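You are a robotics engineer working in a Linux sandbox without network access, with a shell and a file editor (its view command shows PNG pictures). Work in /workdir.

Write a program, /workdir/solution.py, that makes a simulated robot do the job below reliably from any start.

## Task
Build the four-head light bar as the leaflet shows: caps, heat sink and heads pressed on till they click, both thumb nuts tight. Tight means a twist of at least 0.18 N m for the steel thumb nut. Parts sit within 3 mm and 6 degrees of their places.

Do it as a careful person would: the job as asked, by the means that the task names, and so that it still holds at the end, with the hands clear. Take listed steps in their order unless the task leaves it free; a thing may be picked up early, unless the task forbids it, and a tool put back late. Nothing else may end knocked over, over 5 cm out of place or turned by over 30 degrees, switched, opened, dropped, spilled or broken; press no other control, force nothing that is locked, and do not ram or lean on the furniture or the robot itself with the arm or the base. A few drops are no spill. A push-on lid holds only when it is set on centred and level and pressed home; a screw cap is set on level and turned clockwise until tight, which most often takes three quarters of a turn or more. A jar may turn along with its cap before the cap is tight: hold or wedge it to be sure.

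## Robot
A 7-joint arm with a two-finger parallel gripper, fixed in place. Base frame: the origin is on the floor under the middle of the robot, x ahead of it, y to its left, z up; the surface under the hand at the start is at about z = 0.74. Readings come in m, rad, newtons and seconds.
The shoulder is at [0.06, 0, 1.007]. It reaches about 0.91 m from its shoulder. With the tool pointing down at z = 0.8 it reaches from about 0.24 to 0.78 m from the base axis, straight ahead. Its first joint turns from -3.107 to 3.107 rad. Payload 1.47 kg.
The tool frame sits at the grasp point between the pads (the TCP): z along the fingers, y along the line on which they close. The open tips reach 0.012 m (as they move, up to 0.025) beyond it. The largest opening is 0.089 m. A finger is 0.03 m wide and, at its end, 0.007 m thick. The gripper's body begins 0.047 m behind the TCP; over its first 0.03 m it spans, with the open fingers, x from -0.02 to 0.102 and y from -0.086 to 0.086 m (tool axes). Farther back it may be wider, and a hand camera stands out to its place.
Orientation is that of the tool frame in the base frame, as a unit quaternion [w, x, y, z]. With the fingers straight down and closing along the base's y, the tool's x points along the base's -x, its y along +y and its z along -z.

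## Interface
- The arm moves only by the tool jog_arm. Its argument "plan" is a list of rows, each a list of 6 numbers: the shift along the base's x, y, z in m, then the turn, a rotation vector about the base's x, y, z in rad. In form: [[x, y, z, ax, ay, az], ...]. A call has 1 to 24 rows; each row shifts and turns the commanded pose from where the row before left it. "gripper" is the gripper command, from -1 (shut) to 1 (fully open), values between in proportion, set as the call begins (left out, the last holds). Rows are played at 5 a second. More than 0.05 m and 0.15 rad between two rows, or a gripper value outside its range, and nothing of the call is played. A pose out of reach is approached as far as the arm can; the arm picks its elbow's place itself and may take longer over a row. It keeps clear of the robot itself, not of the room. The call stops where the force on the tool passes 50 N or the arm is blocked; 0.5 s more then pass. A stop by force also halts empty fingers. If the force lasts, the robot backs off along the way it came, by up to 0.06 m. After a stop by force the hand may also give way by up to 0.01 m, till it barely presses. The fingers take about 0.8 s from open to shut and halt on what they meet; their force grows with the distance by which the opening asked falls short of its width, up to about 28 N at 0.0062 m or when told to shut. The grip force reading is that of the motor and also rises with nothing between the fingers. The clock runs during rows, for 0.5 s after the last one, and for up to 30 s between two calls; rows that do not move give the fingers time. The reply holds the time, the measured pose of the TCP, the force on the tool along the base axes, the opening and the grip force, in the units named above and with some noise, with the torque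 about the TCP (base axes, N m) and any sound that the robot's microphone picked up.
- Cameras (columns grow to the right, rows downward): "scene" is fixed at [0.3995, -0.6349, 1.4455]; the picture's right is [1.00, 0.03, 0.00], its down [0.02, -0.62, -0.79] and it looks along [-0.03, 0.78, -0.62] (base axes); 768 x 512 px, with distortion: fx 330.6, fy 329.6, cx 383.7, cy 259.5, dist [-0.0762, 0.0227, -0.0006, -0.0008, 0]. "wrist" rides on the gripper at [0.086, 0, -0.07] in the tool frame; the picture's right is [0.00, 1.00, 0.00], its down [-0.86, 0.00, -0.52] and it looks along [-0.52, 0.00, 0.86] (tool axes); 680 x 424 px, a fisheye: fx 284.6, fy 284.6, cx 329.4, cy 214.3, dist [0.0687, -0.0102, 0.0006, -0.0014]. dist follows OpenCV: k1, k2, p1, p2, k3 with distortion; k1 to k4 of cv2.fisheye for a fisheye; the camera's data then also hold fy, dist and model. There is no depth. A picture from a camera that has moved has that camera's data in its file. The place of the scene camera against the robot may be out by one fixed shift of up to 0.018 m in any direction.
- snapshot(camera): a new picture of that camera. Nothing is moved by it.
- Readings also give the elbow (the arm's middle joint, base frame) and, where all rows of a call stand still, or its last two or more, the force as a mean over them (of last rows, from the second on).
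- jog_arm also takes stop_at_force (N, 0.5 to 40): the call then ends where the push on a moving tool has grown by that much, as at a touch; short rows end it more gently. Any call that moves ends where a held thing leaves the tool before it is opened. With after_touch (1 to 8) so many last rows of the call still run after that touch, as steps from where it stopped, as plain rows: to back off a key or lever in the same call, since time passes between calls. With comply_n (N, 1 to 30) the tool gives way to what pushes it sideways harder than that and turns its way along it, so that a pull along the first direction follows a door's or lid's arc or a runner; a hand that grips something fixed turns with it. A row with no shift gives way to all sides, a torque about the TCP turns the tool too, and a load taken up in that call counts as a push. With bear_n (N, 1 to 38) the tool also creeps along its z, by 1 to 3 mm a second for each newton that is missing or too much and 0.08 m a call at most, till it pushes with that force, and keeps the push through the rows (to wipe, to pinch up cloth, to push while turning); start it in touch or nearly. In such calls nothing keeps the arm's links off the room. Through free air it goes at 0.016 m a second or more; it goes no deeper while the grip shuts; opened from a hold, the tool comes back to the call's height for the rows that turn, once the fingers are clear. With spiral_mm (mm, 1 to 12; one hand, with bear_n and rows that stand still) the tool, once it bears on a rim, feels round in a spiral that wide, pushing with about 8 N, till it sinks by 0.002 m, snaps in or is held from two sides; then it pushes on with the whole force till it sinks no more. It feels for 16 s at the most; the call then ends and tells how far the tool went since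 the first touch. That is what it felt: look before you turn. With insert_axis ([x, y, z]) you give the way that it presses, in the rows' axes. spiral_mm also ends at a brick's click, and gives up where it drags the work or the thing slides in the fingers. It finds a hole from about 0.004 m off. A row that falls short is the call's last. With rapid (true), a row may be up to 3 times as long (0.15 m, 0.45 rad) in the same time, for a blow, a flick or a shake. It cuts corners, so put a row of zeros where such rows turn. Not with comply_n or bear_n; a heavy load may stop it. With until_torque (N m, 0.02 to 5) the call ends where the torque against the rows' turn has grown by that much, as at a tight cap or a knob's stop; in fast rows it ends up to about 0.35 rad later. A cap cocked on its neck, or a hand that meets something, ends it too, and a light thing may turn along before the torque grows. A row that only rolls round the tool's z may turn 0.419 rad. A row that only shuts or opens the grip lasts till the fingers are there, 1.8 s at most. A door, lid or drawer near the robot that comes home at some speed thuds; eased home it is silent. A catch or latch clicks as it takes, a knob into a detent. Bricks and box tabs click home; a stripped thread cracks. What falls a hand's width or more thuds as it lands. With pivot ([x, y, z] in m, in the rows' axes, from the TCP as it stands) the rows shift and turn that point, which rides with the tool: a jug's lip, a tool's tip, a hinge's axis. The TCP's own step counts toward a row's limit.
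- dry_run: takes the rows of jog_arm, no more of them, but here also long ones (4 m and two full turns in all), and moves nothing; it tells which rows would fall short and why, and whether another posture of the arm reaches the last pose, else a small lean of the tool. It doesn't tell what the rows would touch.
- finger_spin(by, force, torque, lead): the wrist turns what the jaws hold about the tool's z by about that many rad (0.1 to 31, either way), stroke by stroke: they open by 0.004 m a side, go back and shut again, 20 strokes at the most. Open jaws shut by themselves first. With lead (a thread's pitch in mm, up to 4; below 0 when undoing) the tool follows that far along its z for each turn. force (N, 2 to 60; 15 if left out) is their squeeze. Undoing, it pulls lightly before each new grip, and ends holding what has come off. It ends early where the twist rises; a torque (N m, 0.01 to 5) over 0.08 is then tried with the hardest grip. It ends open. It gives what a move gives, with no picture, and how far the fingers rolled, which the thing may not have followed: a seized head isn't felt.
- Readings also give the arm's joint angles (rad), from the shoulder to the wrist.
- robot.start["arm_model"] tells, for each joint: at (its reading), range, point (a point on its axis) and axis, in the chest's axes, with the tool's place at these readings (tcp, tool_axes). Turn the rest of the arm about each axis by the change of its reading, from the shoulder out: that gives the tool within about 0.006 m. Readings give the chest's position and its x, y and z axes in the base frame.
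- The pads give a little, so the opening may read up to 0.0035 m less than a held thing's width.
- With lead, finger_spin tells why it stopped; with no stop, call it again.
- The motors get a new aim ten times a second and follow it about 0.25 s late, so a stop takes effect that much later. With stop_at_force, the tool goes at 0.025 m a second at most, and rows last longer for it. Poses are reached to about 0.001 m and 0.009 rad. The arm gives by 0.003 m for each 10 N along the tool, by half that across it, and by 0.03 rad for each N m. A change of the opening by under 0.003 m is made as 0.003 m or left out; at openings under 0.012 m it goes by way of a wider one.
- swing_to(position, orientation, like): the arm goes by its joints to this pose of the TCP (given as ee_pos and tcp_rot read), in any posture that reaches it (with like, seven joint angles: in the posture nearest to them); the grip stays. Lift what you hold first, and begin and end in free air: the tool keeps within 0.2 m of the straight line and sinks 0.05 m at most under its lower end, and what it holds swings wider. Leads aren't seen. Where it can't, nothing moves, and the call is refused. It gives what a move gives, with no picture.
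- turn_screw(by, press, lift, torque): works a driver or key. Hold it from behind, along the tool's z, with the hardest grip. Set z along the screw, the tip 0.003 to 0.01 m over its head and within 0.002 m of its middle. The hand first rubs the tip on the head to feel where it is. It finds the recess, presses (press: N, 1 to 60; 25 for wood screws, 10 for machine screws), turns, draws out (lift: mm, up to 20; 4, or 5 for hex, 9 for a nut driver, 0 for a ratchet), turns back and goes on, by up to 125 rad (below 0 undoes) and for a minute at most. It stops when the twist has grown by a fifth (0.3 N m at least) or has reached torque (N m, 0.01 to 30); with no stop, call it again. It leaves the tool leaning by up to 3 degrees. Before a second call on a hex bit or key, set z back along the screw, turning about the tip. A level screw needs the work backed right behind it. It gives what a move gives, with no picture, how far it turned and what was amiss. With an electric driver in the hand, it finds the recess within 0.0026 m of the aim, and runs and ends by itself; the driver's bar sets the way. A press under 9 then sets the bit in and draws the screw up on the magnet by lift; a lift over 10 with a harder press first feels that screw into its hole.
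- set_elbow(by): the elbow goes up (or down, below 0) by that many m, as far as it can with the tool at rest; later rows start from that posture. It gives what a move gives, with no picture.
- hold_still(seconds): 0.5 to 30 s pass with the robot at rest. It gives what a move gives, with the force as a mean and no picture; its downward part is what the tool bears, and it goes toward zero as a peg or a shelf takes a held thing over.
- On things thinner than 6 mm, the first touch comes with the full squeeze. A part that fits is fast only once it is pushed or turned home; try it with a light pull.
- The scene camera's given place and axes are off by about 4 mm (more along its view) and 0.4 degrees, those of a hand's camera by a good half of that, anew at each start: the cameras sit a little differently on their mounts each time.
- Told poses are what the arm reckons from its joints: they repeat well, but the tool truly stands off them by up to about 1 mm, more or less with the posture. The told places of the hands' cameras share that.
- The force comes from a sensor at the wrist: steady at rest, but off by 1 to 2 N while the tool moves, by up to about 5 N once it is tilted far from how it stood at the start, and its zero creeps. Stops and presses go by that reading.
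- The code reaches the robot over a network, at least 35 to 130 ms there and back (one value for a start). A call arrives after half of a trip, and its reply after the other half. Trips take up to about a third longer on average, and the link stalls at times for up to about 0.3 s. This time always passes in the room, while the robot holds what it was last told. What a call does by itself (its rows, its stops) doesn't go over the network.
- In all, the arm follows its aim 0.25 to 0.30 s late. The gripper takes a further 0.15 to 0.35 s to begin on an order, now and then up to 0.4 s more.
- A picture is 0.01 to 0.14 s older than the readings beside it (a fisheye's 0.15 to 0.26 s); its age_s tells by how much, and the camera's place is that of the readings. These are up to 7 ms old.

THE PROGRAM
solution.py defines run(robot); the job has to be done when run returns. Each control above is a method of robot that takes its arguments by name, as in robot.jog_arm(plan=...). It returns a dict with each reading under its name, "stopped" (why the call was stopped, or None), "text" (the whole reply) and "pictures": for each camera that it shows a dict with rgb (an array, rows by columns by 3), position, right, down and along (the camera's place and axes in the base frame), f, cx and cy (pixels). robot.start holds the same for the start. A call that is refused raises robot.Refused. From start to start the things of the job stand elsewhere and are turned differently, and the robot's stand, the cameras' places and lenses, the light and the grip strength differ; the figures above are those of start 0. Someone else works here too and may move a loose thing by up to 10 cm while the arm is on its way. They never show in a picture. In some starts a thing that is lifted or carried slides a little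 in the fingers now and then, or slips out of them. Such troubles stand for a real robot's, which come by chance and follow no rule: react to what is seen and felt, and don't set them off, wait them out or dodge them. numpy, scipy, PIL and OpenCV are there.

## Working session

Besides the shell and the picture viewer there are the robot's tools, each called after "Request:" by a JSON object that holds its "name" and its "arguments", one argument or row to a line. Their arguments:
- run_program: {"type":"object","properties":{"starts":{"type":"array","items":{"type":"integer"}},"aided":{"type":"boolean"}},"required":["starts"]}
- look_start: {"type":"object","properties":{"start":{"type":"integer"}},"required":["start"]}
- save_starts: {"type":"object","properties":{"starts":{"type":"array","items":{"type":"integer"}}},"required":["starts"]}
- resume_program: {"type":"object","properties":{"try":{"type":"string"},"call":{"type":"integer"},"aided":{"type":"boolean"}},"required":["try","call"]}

Start 0 reads:
time_s: 0.0
ee_pos: [0.3629, 0.1494, 1.0311]
tcp_rot: [0.0, 0.0, 1.0, 0.0]
force: [0.0, 0.0, 0.0]
moment: [0.0, 0.0, 0.0]
finger_gap: 0.0889
grasp_force: 0.0
joint angles: [1.089, -0.564, -0.499, 2.304, -0.265, 1.351, -2.424]
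elbow: [0.0277, -0.1161, 1.2789]
chest position: [0.0001, 0.0001, 1.0071]
chest axes: [[1.0, 0.0004, 0.0], [-0.0004, 1.0, 0.0], [0.0, 0.0, 1.0]]
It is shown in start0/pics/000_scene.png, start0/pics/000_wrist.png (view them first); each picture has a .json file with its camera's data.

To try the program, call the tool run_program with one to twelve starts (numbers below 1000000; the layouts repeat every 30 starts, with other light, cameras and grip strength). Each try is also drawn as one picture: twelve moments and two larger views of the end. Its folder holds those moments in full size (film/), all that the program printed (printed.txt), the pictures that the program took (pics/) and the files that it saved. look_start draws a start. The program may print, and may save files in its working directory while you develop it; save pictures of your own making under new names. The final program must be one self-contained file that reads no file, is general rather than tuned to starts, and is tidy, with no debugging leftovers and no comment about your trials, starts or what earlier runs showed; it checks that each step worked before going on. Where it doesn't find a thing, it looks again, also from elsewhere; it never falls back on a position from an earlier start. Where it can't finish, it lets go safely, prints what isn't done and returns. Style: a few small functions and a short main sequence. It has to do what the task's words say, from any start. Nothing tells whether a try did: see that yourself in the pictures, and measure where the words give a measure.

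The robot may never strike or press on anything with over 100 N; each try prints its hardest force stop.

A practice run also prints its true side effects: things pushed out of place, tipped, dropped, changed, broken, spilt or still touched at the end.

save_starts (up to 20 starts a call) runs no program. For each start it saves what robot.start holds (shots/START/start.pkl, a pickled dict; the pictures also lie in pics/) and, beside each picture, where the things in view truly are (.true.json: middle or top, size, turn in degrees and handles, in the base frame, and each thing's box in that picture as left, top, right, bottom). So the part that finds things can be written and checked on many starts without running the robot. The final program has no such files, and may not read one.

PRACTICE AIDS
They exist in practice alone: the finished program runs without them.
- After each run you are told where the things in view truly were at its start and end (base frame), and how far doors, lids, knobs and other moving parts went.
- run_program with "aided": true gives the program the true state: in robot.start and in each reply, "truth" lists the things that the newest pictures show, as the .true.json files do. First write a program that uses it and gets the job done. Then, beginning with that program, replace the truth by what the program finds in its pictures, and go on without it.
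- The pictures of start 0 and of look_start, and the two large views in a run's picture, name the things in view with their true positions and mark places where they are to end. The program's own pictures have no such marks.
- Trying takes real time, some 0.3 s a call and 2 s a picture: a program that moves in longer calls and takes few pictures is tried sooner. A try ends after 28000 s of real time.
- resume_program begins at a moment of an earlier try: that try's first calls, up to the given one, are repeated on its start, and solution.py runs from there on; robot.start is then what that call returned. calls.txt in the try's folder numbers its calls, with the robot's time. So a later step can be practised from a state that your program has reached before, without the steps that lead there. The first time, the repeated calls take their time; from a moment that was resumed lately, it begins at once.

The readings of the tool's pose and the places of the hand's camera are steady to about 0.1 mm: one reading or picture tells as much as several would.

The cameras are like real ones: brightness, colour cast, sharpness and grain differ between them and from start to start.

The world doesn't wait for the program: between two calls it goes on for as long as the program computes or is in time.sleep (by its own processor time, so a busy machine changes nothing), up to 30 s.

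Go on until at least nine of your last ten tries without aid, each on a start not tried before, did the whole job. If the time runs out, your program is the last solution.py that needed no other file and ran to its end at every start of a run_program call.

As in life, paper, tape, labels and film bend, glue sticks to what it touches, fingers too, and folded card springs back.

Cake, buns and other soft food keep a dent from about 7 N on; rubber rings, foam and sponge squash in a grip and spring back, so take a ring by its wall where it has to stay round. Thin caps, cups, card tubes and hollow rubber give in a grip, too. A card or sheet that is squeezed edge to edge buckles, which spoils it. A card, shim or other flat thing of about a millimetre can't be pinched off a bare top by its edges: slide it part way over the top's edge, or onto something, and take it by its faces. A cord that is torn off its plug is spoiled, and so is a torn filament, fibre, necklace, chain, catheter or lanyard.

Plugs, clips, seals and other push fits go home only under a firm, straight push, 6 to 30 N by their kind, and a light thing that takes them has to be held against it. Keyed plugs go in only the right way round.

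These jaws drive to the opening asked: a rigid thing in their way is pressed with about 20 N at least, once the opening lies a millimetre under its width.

```bash
cd /workdir; ls -laR . | head -50; cat start0/pics/*.json; nproc; free -g; python3 -V
```

```text
.:
total 16
drwxr-xr-x  4 agent agent 4096 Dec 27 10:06 .
drwxr-xr-x 22 root  root  4096 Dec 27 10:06 ..
drwxr-xr-x  2 agent agent 4096 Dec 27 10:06 pics
drwxr-xr-x  3 agent agent 4096 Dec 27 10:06 start0

./pics:
total 8
drwxr-xr-x 2 agent agent 4096 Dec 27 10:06 .
drwxr-xr-x 4 agent agent 4096 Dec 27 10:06 ..

./start0:
total 12
drwxr-xr-x 3 agent agent 4096 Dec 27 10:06 .
drwxr-xr-x 4 agent agent 4096 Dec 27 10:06 ..
drwxr-xr-x 2 agent agent 4096 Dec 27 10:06 pics

./start0/pics:
total 1016
drwxr-xr-x 2 agent agent   4096 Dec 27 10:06 .
drwxr-xr-x 3 agent agent   4096 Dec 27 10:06 ..
-rw-r--r-- 1 agent agent    277 Jan  1  1970 000_scene.json
-rw-r--r-- 1 agent agent 611909 Jan  1  1970 000_scene.png
-rw-r--r-- 1 agent agent    270 Jan  1  1970 000_wrist.json
-rw-r--r-- 1 agent agent 407201 Jan  1  1970 000_wrist.png
{"position": [0.3995, -0.6349, 1.4455], "right": [0.9994, 0.034, 0.0], "down": [0.0211, -0.6188, -0.7853], "along": [-0.0267, 0.7848, -0.6191], "f": 330.6, "cx": 383.7, "cy": 259.5, "fy": 329.6, "dist": [-0.0762, 0.0227, -0.0006, -0.0008, 0], "model": "radial", "age_s": 0.094}{"position": [0.2774, 0.1496, 1.1014], "right": [0.0013, 1.0, 0.0011], "down": [0.8558, -0.0018, 0.5172], "along": [0.5172, 0.0003, -0.8558], "f": 284.6, "cx": 329.4, "cy": 214.3, "fy": 284.6, "dist": [0.0687, -0.0102, 0.0006, -0.0014], "model": "fisheye", "age_s": 0.2}2
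               total        used        free      shared  buff/cache   available
Mem:               3           0           3           0           0           3
Swap:              0           0           0
Python 3.13.15
```

View /workdir/start0/pics/000_scene.png

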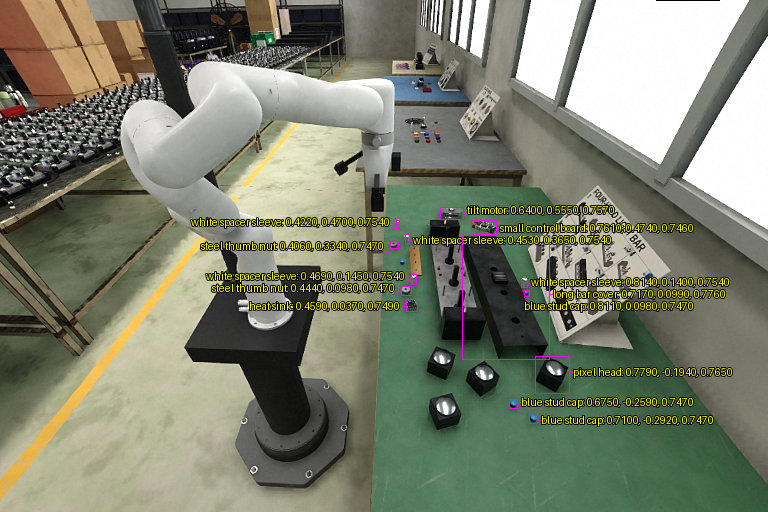

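View /workdir/start0/pics/000_wrist.png

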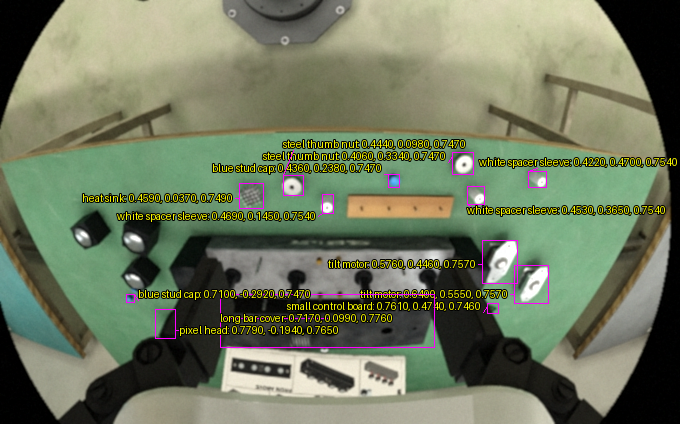

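Request:
{"name": "save_starts", "arguments": {
  "starts": [0,1,2,3,4,5,6,7,8,9,10,11,12,13,14,15,16,17,18,19]
}}

```text
shots/0: start.pkl, pics/000_scene.true.json, pics/000_wrist.true.json
shots/1: start.pkl, pics/000_scene.true.json, pics/000_wrist.true.json
shots/2: start.pkl, pics/000_scene.true.json, pics/000_wrist.true.json
shots/3: start.pkl, pics/000_scene.true.json, pics/000_wrist.true.json
shots/4: start.pkl, pics/000_scene.true.json, pics/000_wrist.true.json
shots/5: start.pkl, pics/000_scene.true.json, pics/000_wrist.true.json
shots/6: start.pkl, pics/000_scene.true.json, pics/000_wrist.true.json
shots/7: start.pkl, pics/000_scene.true.json, pics/000_wrist.true.json
shots/8: start.pkl, pics/000_scene.true.json, pics/000_wrist.true.json
shots/9: start.pkl, pics/000_scene.true.json, pics/000_wrist.true.json
shots/10: start.pkl, pics/000_scene.true.json, pics/000_wrist.true.json
shots/11: start.pkl, pics/000_scene.true.json, pics/000_wrist.true.json
shots/12: start.pkl, pics/000_scene.true.json, pics/000_wrist.true.json
shots/13: start.pkl, pics/000_scene.true.json, pics/000_wrist.true.json
shots/14: start.pkl, pics/000_scene.true.json, pics/000_wrist.true.json
shots/15: start.pkl, pics/000_scene.true.json, pics/000_wrist.true.json
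shots/16: start.pkl, pics/000_scene.true.json, pics/000_wrist.true.json
shots/17: start.pkl, pics/000_scene.true.json, pics/000_wrist.true.json
shots/18: start.pkl, pics/000_scene.true.json, pics/000_wrist.true.json
shots/19: start.pkl, pics/000_scene.true.json, pics/000_wrist.true.json
```

Request:
{"name": "look_start", "arguments": {
  "start": 1
}}

```text
time_s: 0.0
ee_pos: [0.4046, -0.1841, 1.0464]
tcp_rot: [0.0, 0.0, 1.0, 0.0]
force: [0.0, 0.0, 0.0]
moment: [0.0, 0.0, 0.0]
finger_gap: 0.0888
grasp_force: 0.1
joint angles: [-0.674, -0.304, 0.157, 2.119, 0.049, 1.323, 2.608]
elbow: [0.035, 0.0301, 1.3019]
chest position: [-0.0001, -0.0001, 1.007]
chest axes: [[1.0, 0.0, 0.0], [0.0, 1.0, 0.0], [0.0, 0.0, 1.0]]
pictures: runs/002_start1/pics/000_scene.png, runs/002_start1/pics/000_wrist.png
```

```bash
cd /workdir; ls -R shots/0 runs; cat shots/0/pics/000_scene.true.json; echo; cat shots/0/pics/000_wrist.true.json; python3 -c "
import pickle
d=pickle.load(open('shots/0/start.pkl','rb'))
for k,v in d.items():
    if k!='pictures': print(k,':',v)
for k,v in d['pictures'].items():
    print(k,{a:(b if a!='rgb' else b.shape) for a,b in v.items()})
"
```

```text
runs:
002_start1

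runs/002_start1:
pics

runs/002_start1/pics:
000_scene.json
000_scene.png
000_wrist.json
000_wrist.png

shots/0:
pics
start.pkl

shots/0/pics:
000_scene.json
000_scene.png
000_scene.true.json
000_wrist.json
000_wrist.png
000_wrist.true.json
{"time_s": 0.0, "things": [{"name": "white spacer sleeve", "centre": [0.453, 0.365, 0.754], "size": [0.015, 0.015, 0.028], "yaw": -22.0, "tilt": 0, "foot_top_z": [0.74, 0.767], "box": [405, 234, 409, 243]}, {"name": "white spacer sleeve", "centre": [0.469, 0.145, 0.754], "size": [0.015, 0.015, 0.028], "yaw": -35.0, "tilt": 0, "foot_top_z": [0.74, 0.767], "box": [411, 274, 416, 284]}, {"name": "white spacer sleeve", "centre": [0.422, 0.47, 0.754], "size": [0.015, 0.015, 0.028], "yaw": 117.0, "tilt": 0, "foot_top_z": [0.74, 0.767], "box": [396, 220, 399, 228]}, {"name": "white spacer sleeve", "centre": [0.814, 0.14, 0.754], "size": [0.015, 0.015, 0.028], "yaw": -67.0, "tilt": 0, "foot_top_z": [0.74, 0.767], "box": [521, 277, 527, 287]}, {"name": "tilt motor", "centre": [0.576, 0.446, 0.757], "size": [0.092, 0.044, 0.034], "yaw": 176.0, "tilt": 0, "foot_top_z": [0.74, 0.774]}, {"name": "tilt motor", "centre": [0.64, 0.555, 0.757], "size": [0.092, 0.044, 0.034], "yaw": 179.0, "tilt": 0, "foot_top_z": [0.74, 0.774], "box": [440, 207, 463, 219]}, {"name": "small control board", "centre": [0.761, 0.474, 0.746], "size": [0.05, 0.088, 0.012], "yaw": 61.0, "tilt": 0, "foot_top_z": [0.74, 0.752], "box": [471, 220, 496, 234]}, {"name": "long bar cover", "centre": [0.717, 0.099, 0.776], "size": [0.47, 0.111, 0.072], "yaw": 92.0, "tilt": 0, "foot_top_z": [0.74, 0.812], "box": [462, 235, 549, 359]}, {"name": "blue stud cap", "centre": [0.436, 0.238, 0.747], "size": [0.014, 0.014, 0.014], "yaw": 74.0, "tilt": 0, "foot_top_z": [0.74, 0.753]}, {"name":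 "blue stud cap", "centre": [0.811, 0.098, 0.747], "size": [0.014, 0.014, 0.014], "yaw": -97.0, "tilt": 0, "foot_top_z": [0.74, 0.753], "box": [524, 290, 529, 296]}, {"name": "blue stud cap", "centre": [0.675, -0.259, 0.747], "size": [0.014, 0.014, 0.014], "yaw": -125.0, "tilt": 0, "foot_top_z": [0.74, 0.753], "box": [509, 399, 517, 408]}, {"name": "blue stud cap", "centre": [0.71, -0.292, 0.747], "size": [0.014, 0.014, 0.014], "yaw": 16.0, "tilt": 0, "foot_top_z": [0.74, 0.753], "box": [529, 413, 537, 423]}, {"name": "heat sink", "centre": [0.459, 0.037, 0.749], "size": [0.024, 0.024, 0.018], "yaw": -69.0, "tilt": 0, "foot_top_z": [0.74, 0.758], "box": [406, 299, 417, 311]}, {"name": "steel thumb nut", "centre": [0.406, 0.334, 0.747], "size": [0.026, 0.026, 0.015], "yaw": 26.0, "tilt": 0, "foot_top_z": [0.74, 0.755], "box": [390, 241, 398, 248]}, {"name": "steel thumb nut", "centre": [0.444, 0.098, 0.747], "size": [0.026, 0.026, 0.015], "yaw": 61.0, "tilt": 0, "foot_top_z": [0.74, 0.755], "box": [401, 286, 411, 295]}, {"name": "pixel head", "centre": [0.779, -0.194, 0.765], "size": [0.05, 0.05, 0.05], "yaw": 143.0, "tilt": 0, "foot_top_z": [0.74, 0.79], "box": [535, 356, 569, 393]}]}
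{"time_s": 0.0, "things": [{"name": "white spacer sleeve", "centre": [0.453, 0.365, 0.754], "size": [0.015, 0.015, 0.028], "yaw": -22.0, "tilt": 0, "foot_top_z": [0.74, 0.767], "box": [467, 186, 484, 204]}, {"name": "white spacer sleeve", "centre": [0.469, 0.145, 0.754], "size": [0.015, 0.015, 0.028], "yaw": -35.0, "tilt": 0, "foot_top_z": [0.74, 0.767], "box": [322, 194, 333, 213]}, {"name": "white spacer sleeve", "centre": [0.422, 0.47, 0.754], "size": [0.015, 0.015, 0.028], "yaw": 117.0, "tilt": 0, "foot_top_z": [0.74, 0.767], "box": [528, 171, 546, 187]}, {"name": "white spacer sleeve", "centre": [0.814, 0.14, 0.754], "size": [0.015, 0.015, 0.028], "yaw": -67.0, "tilt": 0, "foot_top_z": [0.74, 0.767]}, {"name": "tilt motor", "centre": [0.576, 0.446, 0.757], "size": [0.092, 0.044, 0.034], "yaw": 176.0, "tilt": 0, "foot_top_z": [0.74, 0.774], "box": [482, 240, 517, 283]}, {"name": "tilt motor", "centre": [0.64, 0.555, 0.757], "size": [0.092, 0.044, 0.034], "yaw": 179.0, "tilt": 0, "foot_top_z": [0.74, 0.774], "box": [514, 265, 548, 303]}, {"name": "small control board", "centre": [0.761, 0.474, 0.746], "size": [0.05, 0.088, 0.012], "yaw": 61.0, "tilt": 0, "foot_top_z": [0.74, 0.752], "box": [487, 303, 498, 313]}, {"name": "long bar cover", "centre": [0.717, 0.099, 0.776], "size": [0.47, 0.111, 0.072], "yaw": 92.0, "tilt": 0, "foot_top_z": [0.74, 0.812], "box": [220, 294, 434, 347]}, {"name": "blue stud cap", "centre": [0.436, 0.238, 0.747], "size": [0.014, 0.014, 0.014], "yaw": 74.0, "tilt": 0, "foot_top_z": [0.74, 0.753], "box": [388, 174, 399, 187]}, {"name": "blue stud cap", "centre": [0.811, 0.098, 0.747], "size": [0.014, 0.014, 0.014], "yaw": -97.0, "tilt": 0, "foot_top_z": [0.74, 0.753]}, {"name": "blue stud cap", "centre": [0.675, -0.259, 0.747], "size": [0.014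, 0.014, 0.014], "yaw": -125.0, "tilt": 0, "foot_top_z": [0.74, 0.753]}, {"name": "blue stud cap", "centre": [0.71, -0.292, 0.747], "size": [0.014, 0.014, 0.014], "yaw": 16.0, "tilt": 0, "foot_top_z": [0.74, 0.753], "box": [126, 294, 134, 302]}, {"name": "heat sink", "centre": [0.459, 0.037, 0.749], "size": [0.024, 0.024, 0.018], "yaw": -69.0, "tilt": 0, "foot_top_z": [0.74, 0.758], "box": [239, 183, 263, 208]}, {"name": "steel thumb nut", "centre": [0.406, 0.334, 0.747], "size": [0.026, 0.026, 0.015], "yaw": 26.0, "tilt": 0, "foot_top_z": [0.74, 0.755], "box": [452, 152, 473, 174]}, {"name": "steel thumb nut", "centre": [0.444, 0.098, 0.747], "size": [0.026, 0.026, 0.015], "yaw": 61.0, "tilt": 0, "foot_top_z": [0.74, 0.755], "box": [283, 175, 303, 195]}, {"name": "pixel head", "centre": [0.779, -0.194, 0.765], "size": [0.05, 0.05, 0.05], "yaw": 143.0, "tilt": 0, "foot_top_z": [0.74, 0.79], "box": [155, 309, 175, 338]}]}stopped : None
text : time_s: 0.0
ee_pos: [0.3629, 0.1494, 1.0311]
tcp_rot: [0.0, 0.0, 1.0, 0.0]
force: [0.0, 0.0, 0.0]
moment: [0.0, 0.0, 0.0]
finger_gap: 0.0889
grasp_force: 0.0
joint angles: [1.089, -0.564, -0.499, 2.304, -0.265, 1.351, -2.424]
elbow: [0.0277, -0.1161, 1.2789]
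chest position: [0.0001, 0.0001, 1.0071]
chest axes: [[1.0, 0.0004, 0.0], [-0.0004, 1.0, 0.0], [0.0, 0.0, 1.0]]
time_s : 0.0
ee_pos : [0.3629, 0.1494, 1.0311]
tcp_rot : [0.0, 0.0, 1.0, 0.0]
force : [0.0, 0.0, 0.0]
moment : [0.0, 0.0, 0.0]
finger_gap : 0.0889
grasp_force : 0.0
joint angles : [1.089, -0.564, -0.499, 2.304, -0.265, 1.351, -2.424]
elbow : [0.0277, -0.1161, 1.2789]
chest position : [0.0001, 0.0001, 1.0071]
chest axes : [[1.0, 0.0004, 0.0], [-0.0004, 1.0, 0.0], [0.0, 0.0, 1.0]]
arm_model : {'at': [1.08996, -0.56304, -0.49934, 2.30418, -0.26512, 1.35106, -2.42479], 'range': [[-3.05433, 3.05433], [-2.02458, 2.05949], [-3.05433, 3.05433], [-0.05236, 3.15905], [-3.05433, 3.05433], [-1.65806, 3.10669], [-3.05433, 3.05433]], 'point': [[0.06, 0.0, 0.0], [0.06, 0.0, 0.0], [-0.0123, -0.1387, 0.2478], [0.028, -0.1157, 0.2724], [0.3056, 0.0993, 0.2708], [0.3056, 0.0993, 0.2708], [0.3629, 0.1492, 0.1738]], 'axis': [[0.0, 0.0, 1.0], [-0.8866, 0.4626, 0.0], [-0.2469, -0.4733, 0.8456], [-0.5911, 0.765, 0.2556], [0.7358, 0.6412, -0.2178], [-0.657, 0.7539, -0.0001], [0.0002, 0.0, -1.0]], 'slides': [False, False, False, False, False, False, False], 'tcp': [0.3629, 0.1492, 0.024], 'tool_axes': [[-1.0, 0.0, -0.0002], [0.0, 1.0, 0.0], [0.0002, 0.0, -1.0]]}
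scene {'position': array([ 0.3995, -0.6349,  1.4455]), 'right': array([0.9994, 0.034 , 0.    ]), 'down': array([ 0.0211, -0.6188, -0.7853]), 'along': array([-0.0267,  0.7848, -0.6191]), 'f': 330.6, 'cx': 383.7, 'cy': 259.5, 'fy': 329.6, 'dist': array([-0.0762,  0.0227, -0.0006, -0.0008,  0.    ]), 'model': 'radial', 'age_s': 0.094, 'rgb': (512, 768, 3)}
wrist {'position': array([0.2774, 0.1496, 1.1014]), 'right': array([0.0013, 1.    , 0.0011]), 'down': array([ 0.8558, -0.0018,  0.5172]), 'along': array([ 5.172e-01,  3.000e-04, -8.558e-01]), 'f': 284.6, 'cx': 329.4, 'cy': 214.3, 'fy': 284.6, 'dist': array([ 0.0687, -0.0102,  0.0006, -0.0014]), 'model': 'fisheye', 'age_s': 0.2, 'rgb': (424, 680, 3)}
```

View /workdir/runs/002_start1/pics/000_scene.png

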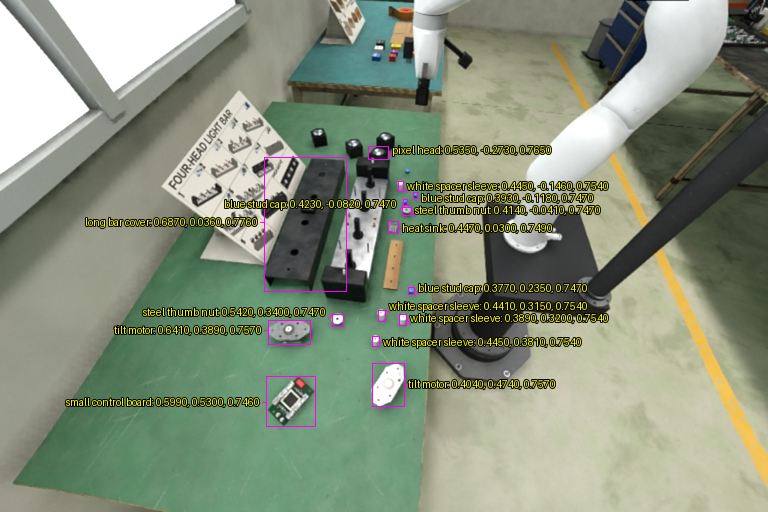

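View /workdir/runs/002_start1/pics/000_wrist.png

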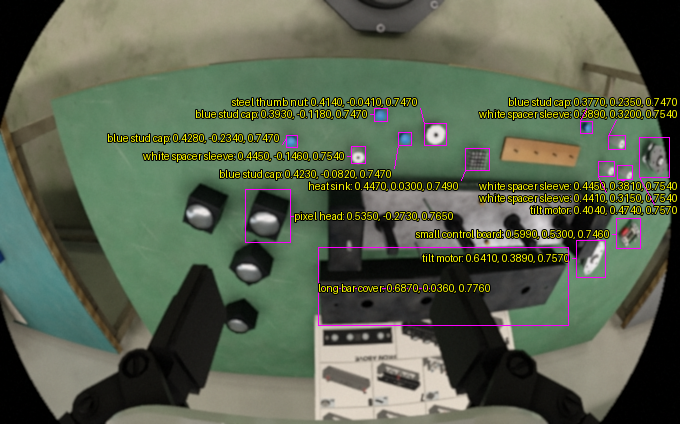

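```bash
cd /workdir; mkdir -p tmp; cat > tmp/mont.py <<'E'
import pickle, numpy as np, cv2, json
for cam in ['scene','wrist']:
  for g in range(2):
    ims=[]
    for s in range(g*9,g*9+9):
        d=pickle.load(open(f'shots/{s}/start.pkl','rb'))
        im=d['pictures'][cam]['rgb'][:,:,::-1].copy()
        cv2.putText(im,str(s),(5,25),0,0.9,(0,0,255),2)
        ims.append(im)
    M=np.vstack([np.hstack(ims[i*3:i*3+3]) for i in range(3)])
    cv2.imwrite(f'tmp/m_{cam}{g}.png',M)
for s in range(20):
    d=pickle.load(open(f'shots/{s}/start.pkl','rb'))
    print(s,d['ee_pos'],d['tcp_rot'],d['chest position'],d['pictures']['scene']['position'],d['pictures']['wrist']['f'],d['pictures']['wrist']['dist'],d['pictures']['wrist']['rgb'].shape)
    t=json.load(open(f'shots/{s}/pics/000_scene.true.json'))
    from collections import Counter
    print('   ',dict(Counter(x['name'] for x in t['things'])))
E
python3 tmp/mont.py; python3 -c "import cv2,scipy,numpy;print(cv2.__version__,scipy.__version__,numpy.__version__)"; pip list 2>/dev/null
```

```text
0 [0.3629, 0.1494, 1.0311] [0.0, 0.0, 1.0, 0.0] [0.0001, 0.0001, 1.0071] [ 0.3995 -0.6349  1.4455] 284.6 [ 0.0687 -0.0102  0.0006 -0.0014] (424, 680, 3)
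    {'white spacer sleeve': 4, 'tilt motor': 2, 'small control board': 1, 'long bar cover': 1, 'blue stud cap': 4, 'heat sink': 1, 'steel thumb nut': 2, 'pixel head': 1}
1 [0.4046, -0.1841, 1.0464] [0.0, 0.0, 1.0, 0.0] [-0.0001, -0.0001, 1.007] [0.4016 0.6388 1.4418] 284.6 [ 0.0687 -0.0102  0.0006 -0.0014] (424, 680, 3)
    {'white spacer sleeve': 4, 'tilt motor': 2, 'small control board': 1, 'long bar cover': 1, 'blue stud cap': 4, 'heat sink': 1, 'steel thumb nut': 2, 'pixel head': 1}
2 [0.4174, -0.1997, 1.091] [0.0, 0.0, 1.0, 0.0] [-0.0002, 0.0, 1.007] [ 0.2173 -0.4908  1.4407] 284.6 [ 0.0687 -0.0102  0.0006 -0.0014] (424, 680, 3)
    {'white spacer sleeve': 4, 'tilt motor': 2, 'small control board': 1, 'long bar cover': 1, 'blue stud cap': 4, 'heat sink': 1, 'steel thumb nut': 2, 'pixel head': 1}
3 [0.4114, 0.2116, 1.0308] [0.0, 0.0, 1.0, 0.0] [0.0, -0.0, 1.0071] [ 0.0558 -0.6369  1.4445] 284.6 [ 0.0687 -0.0102  0.0006 -0.0014] (424, 680, 3)
    {'white spacer sleeve': 4, 'tilt motor': 2, 'small control board': 1, 'long bar cover': 1, 'blue stud cap': 4, 'heat sink': 1, 'steel thumb nut': 2, 'pixel head': 1}
4 [0.4065, -0.0534, 1.0275] [0.001, 0.001, 1.0, 0.002] [-0.0001, 0.0001, 1.007] [0.2252 0.64   1.4418] 284.6 [ 0.0687 -0.0102  0.0006 -0.0014] (424, 680, 3)
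    {'white spacer sleeve': 4, 'tilt motor': 2, 'small control board': 1, 'long bar cover': 1, 'blue stud cap': 4, 'heat sink': 1, 'steel thumb nut': 2, 'pixel head': 1}
5 [0.4005, 0.1703, 1.0551] [0.0, 0.0, 1.0, 0.0] [0.0001, -0.0001, 1.007] [0.0553 0.6374 1.4438] 284.6 [ 0.0687 -0.0102  0.0006 -0.0014] (424, 680, 3)
    {'white spacer sleeve': 4, 'tilt motor': 2, 'small control board': 1, 'long bar cover': 1, 'blue stud cap': 4, 'heat sink': 1, 'steel thumb nut': 2, 'pixel head': 1}
6 [0.3743, 0.2724, 1.1079] [0.0, -0.001, 1.0, 0.0] [-0.0002, -0.0, 1.0071] [0.06   0.4944 1.4419] 284.6 [ 0.0687 -0.0102  0.0006 -0.0014] (424, 680, 3)
    {'white spacer sleeve': 4, 'tilt motor': 2, 'small control board': 1, 'long bar cover': 1, 'blue stud cap': 3, 'heat sink': 1, 'steel thumb nut': 2, 'pixel head': 2}
7 [0.4542, 0.0565, 1.0748] [0.0, -0.002, 1.0, 0.0] [-0.0001, -0.0, 1.007] [0.2285 0.4965 1.4405] 284.6 [ 0.0687 -0.0102  0.0006 -0.0014] (424, 680, 3)
    {'white spacer sleeve': 4, 'tilt motor': 2, 'small control board': 1, 'long bar cover': 1, 'blue stud cap': 4, 'heat sink': 1, 'steel thumb nut': 2, 'pixel head': 1}
8 [0.4422, 0.0644, 1.005] [0.0, 0.001, 1.0, 0.001] [0.0001, 0.0, 1.0071] [0.2213 0.4952 1.4388] 284.6 [ 0.0687 -0.0102  0.0006 -0.0014] (424, 680, 3)
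    {'white spacer sleeve': 4, 'tilt motor': 2, 'small control board': 1, 'long bar cover': 1, 'blue stud cap': 4, 'heat sink': 1, 'steel thumb nut': 2, 'pixel head': 1}
9 [0.3809, 0.0918, 1.0727] [0.0, -0.001, 1.0, -0.001] [-0.0002, -0.0002, 1.007] [ 0.2349 -0.4948  1.2864] 284.6 [ 0.0687 -0.0102  0.0006 -0.0014] (424, 680, 3)
    {'white spacer sleeve': 3, 'tilt motor': 2, 'small control board': 1, 'long bar cover': 1, 'blue stud cap': 4, 'heat sink': 1, 'steel thumb nut': 2, 'pixel head': 2}
10 [0.4228, -0.1897, 1.0323] [-0.001, -0.004, 1.0, -0.002] [-0.0002, 0.0001, 1.0069] [ 0.2338 -0.4906  1.2879] 284.6 [ 0.0687 -0.0102  0.0006 -0.0014] (424, 680, 3)
    {'white spacer sleeve': 4, 'tilt motor': 2, 'small control board': 1, 'long bar cover': 1, 'blue stud cap': 4, 'heat sink': 1, 'steel thumb nut': 2, 'pixel head': 1}
11 [0.4742, 0.0708, 1.0922] [0.0, -0.001, 1.0, -0.001] [0.0001, 0.0001, 1.007] [0.407  0.4954 1.4401] 284.6 [ 0.0687 -0.0102  0.0006 -0.0014] (424, 680, 3)
    {'white spacer sleeve': 4, 'tilt motor': 2, 'small control board': 1, 'long bar cover': 1, 'blue stud cap': 4, 'heat sink': 1, 'steel thumb nut': 2, 'pixel head': 1}
12 [0.4497, 0.0295, 1.0109] [0.001, -0.001, 1.0, -0.001] [-0.0, -0.0, 1.0071] [ 0.3989 -0.4884  1.282 ] 284.6 [ 0.0687 -0.0102  0.0006 -0.0014] (424, 680, 3)
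    {'white spacer sleeve': 4, 'tilt motor': 2, 'small control board': 1, 'long bar cover': 1, 'blue stud cap': 4, 'heat sink': 1, 'steel thumb nut': 2, 'pixel head': 1}
13 [0.4922, 0.0893, 1.0483] [0.0, -0.001, 1.0, 0.0] [0.0, 0.0001, 1.0069] [ 0.2306 -0.6373  1.2874] 284.6 [ 0.0687 -0.0102  0.0006 -0.0014] (424, 680, 3)
    {'white spacer sleeve': 4, 'tilt motor': 2, 'small control board': 1, 'long bar cover': 1, 'blue stud cap': 4, 'heat sink': 1, 'steel thumb nut': 2, 'pixel head': 1}
14 [0.4561, -0.0949, 1.003] [0.0, -0.002, 1.0, 0.0] [-0.0001, -0.0, 1.0069] [0.2245 0.4895 1.442 ] 284.6 [ 0.0687 -0.0102  0.0006 -0.0014] (424, 680, 3)
    {'white spacer sleeve': 4, 'tilt motor': 2, 'small control board': 1, 'long bar cover': 1, 'blue stud cap': 3, 'heat sink': 1, 'steel thumb nut': 2, 'pixel head': 2}
15 [0.4047, -0.1628, 1.0828] [0.0, 0.0, 1.0, 0.0] [-0.0001, 0.0, 1.007] [0.4085 0.492  1.4421] 284.6 [ 0.0687 -0.0102  0.0006 -0.0014] (424, 680, 3)
    {'white spacer sleeve': 4, 'tilt motor': 2, 'small control board': 1, 'long bar cover': 1, 'blue stud cap': 4, 'heat sink': 1, 'steel thumb nut': 2, 'pixel head': 1}
16 [0.3604, 0.0489, 1.0953] [0.0, -0.001, 1.0, 0.0] [0.0001, 0.0001, 1.007] [ 0.3975 -0.6375  1.4429] 284.6 [ 0.0687 -0.0102  0.0006 -0.0014] (424, 680, 3)
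    {'white spacer sleeve': 4, 'tilt motor': 2, 'small control board': 1, 'long bar cover': 1, 'blue stud cap': 4, 'heat sink': 1, 'steel thumb nut': 2, 'pixel head': 1}
17 [0.2453, 0.2606, 1.0123] [0.0, 0.002, 1.0, 0.001] [-0.0, -0.0003, 1.007] [0.2236 0.4999 1.2785] 284.6 [ 0.0687 -0.0102  0.0006 -0.0014] (424, 680, 3)
    {'white spacer sleeve': 4, 'tilt motor': 2, 'small control board': 1, 'long bar cover': 1, 'blue stud cap': 4, 'heat sink': 1, 'steel thumb nut': 2, 'pixel head': 1}
18 [0.4776, 0.0045, 1.0237] [0.0, 0.0, 1.0, 0.0] [0.0001, -0.0, 1.0069] [0.2204 0.4927 1.4396] 284.6 [ 0.0687 -0.0102  0.0006 -0.0014] (424, 680, 3)
    {'white spacer sleeve': 4, 'tilt motor': 2, 'small control board': 1, 'long bar cover': 1, 'blue stud cap': 4, 'heat sink': 1, 'steel thumb nut': 2, 'pixel head': 1}
19 [0.4442, 0.2453, 1.003] [0.0, -0.001, 1.0, 0.0] [-0.0, -0.0, 1.0069] [0.0532 0.4865 1.4441] 284.6 [ 0.0687 -0.0102  0.0006 -0.0014] (424, 680, 3)
    {'white spacer sleeve': 4, 'tilt motor': 2, 'small control board': 1, 'long bar cover': 1, 'blue stud cap': 4, 'heat sink': 1, 'steel thumb nut': 2, 'pixel head': 1}
4.12.0 1.16.1 2.3.5
```

View /workdir/tmp/m_scene0.png

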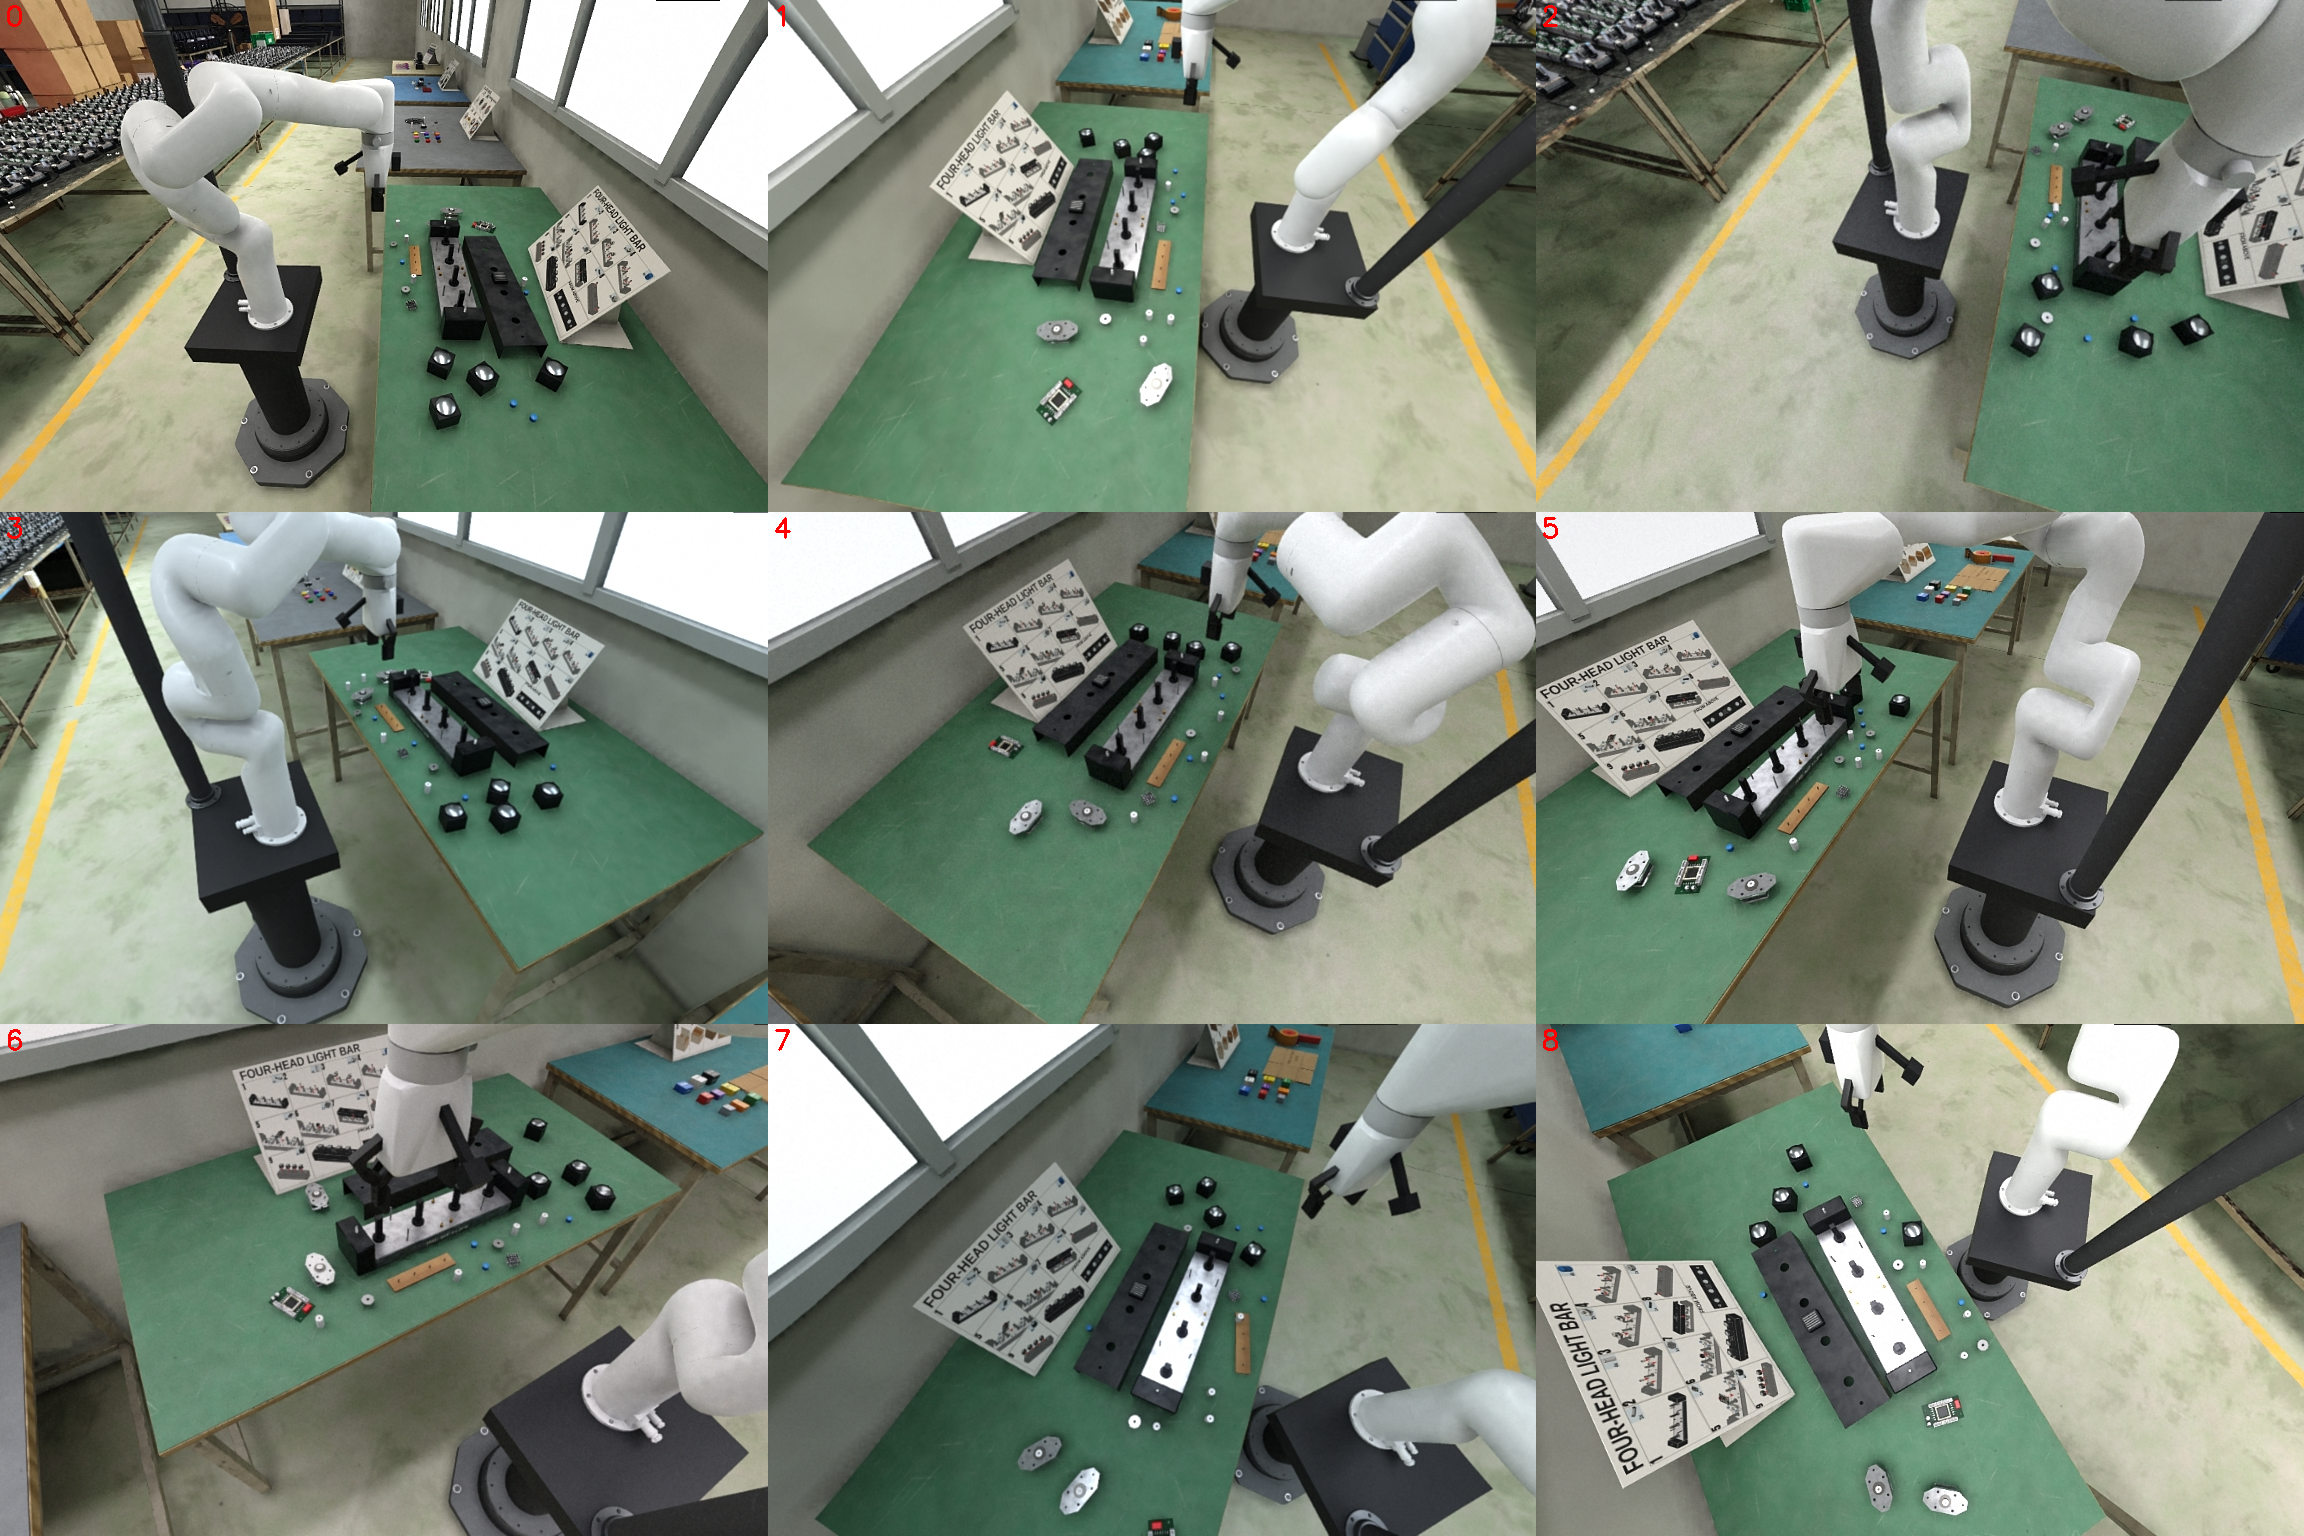

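View /workdir/tmp/m_wrist0.png

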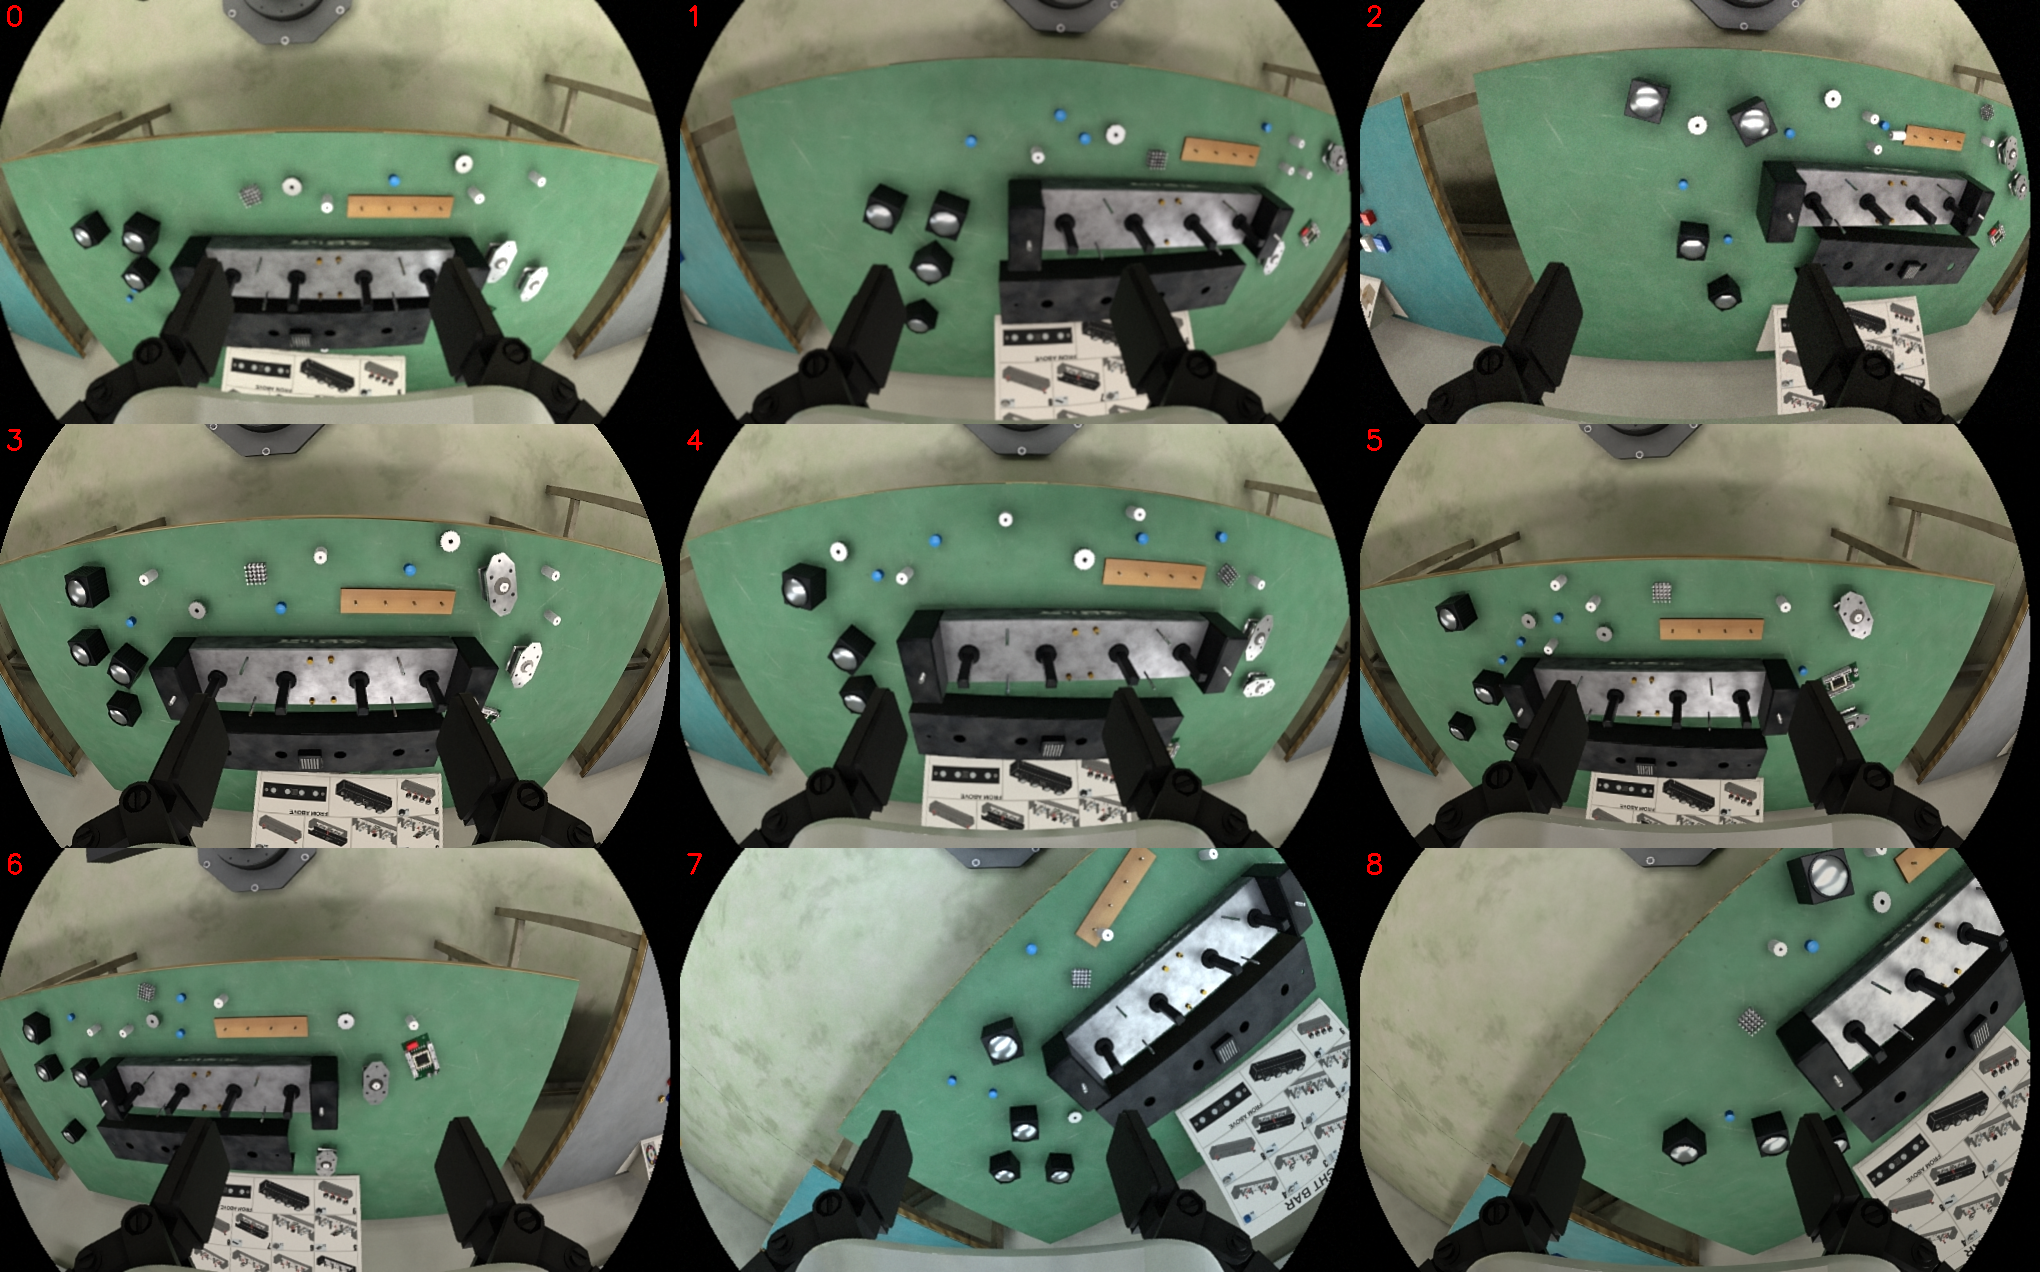

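Request:
{"name": "save_starts", "arguments": {
  "starts": [20,21,22,23,24,25,26,27,28,29]
}}

```text
shots/20: start.pkl, pics/000_scene.true.json, pics/000_wrist.true.json
shots/21: start.pkl, pics/000_scene.true.json, pics/000_wrist.true.json
shots/22: start.pkl, pics/000_scene.true.json, pics/000_wrist.true.json
shots/23: start.pkl, pics/000_scene.true.json, pics/000_wrist.true.json
shots/24: start.pkl, pics/000_scene.true.json, pics/000_wrist.true.json
shots/25: start.pkl, pics/000_scene.true.json, pics/000_wrist.true.json
shots/26: start.pkl, pics/000_scene.true.json, pics/000_wrist.true.json
shots/27: start.pkl, pics/000_scene.true.json, pics/000_wrist.true.json
shots/28: start.pkl, pics/000_scene.true.json, pics/000_wrist.true.json
shots/29: start.pkl, pics/000_scene.true.json, pics/000_wrist.true.json
```

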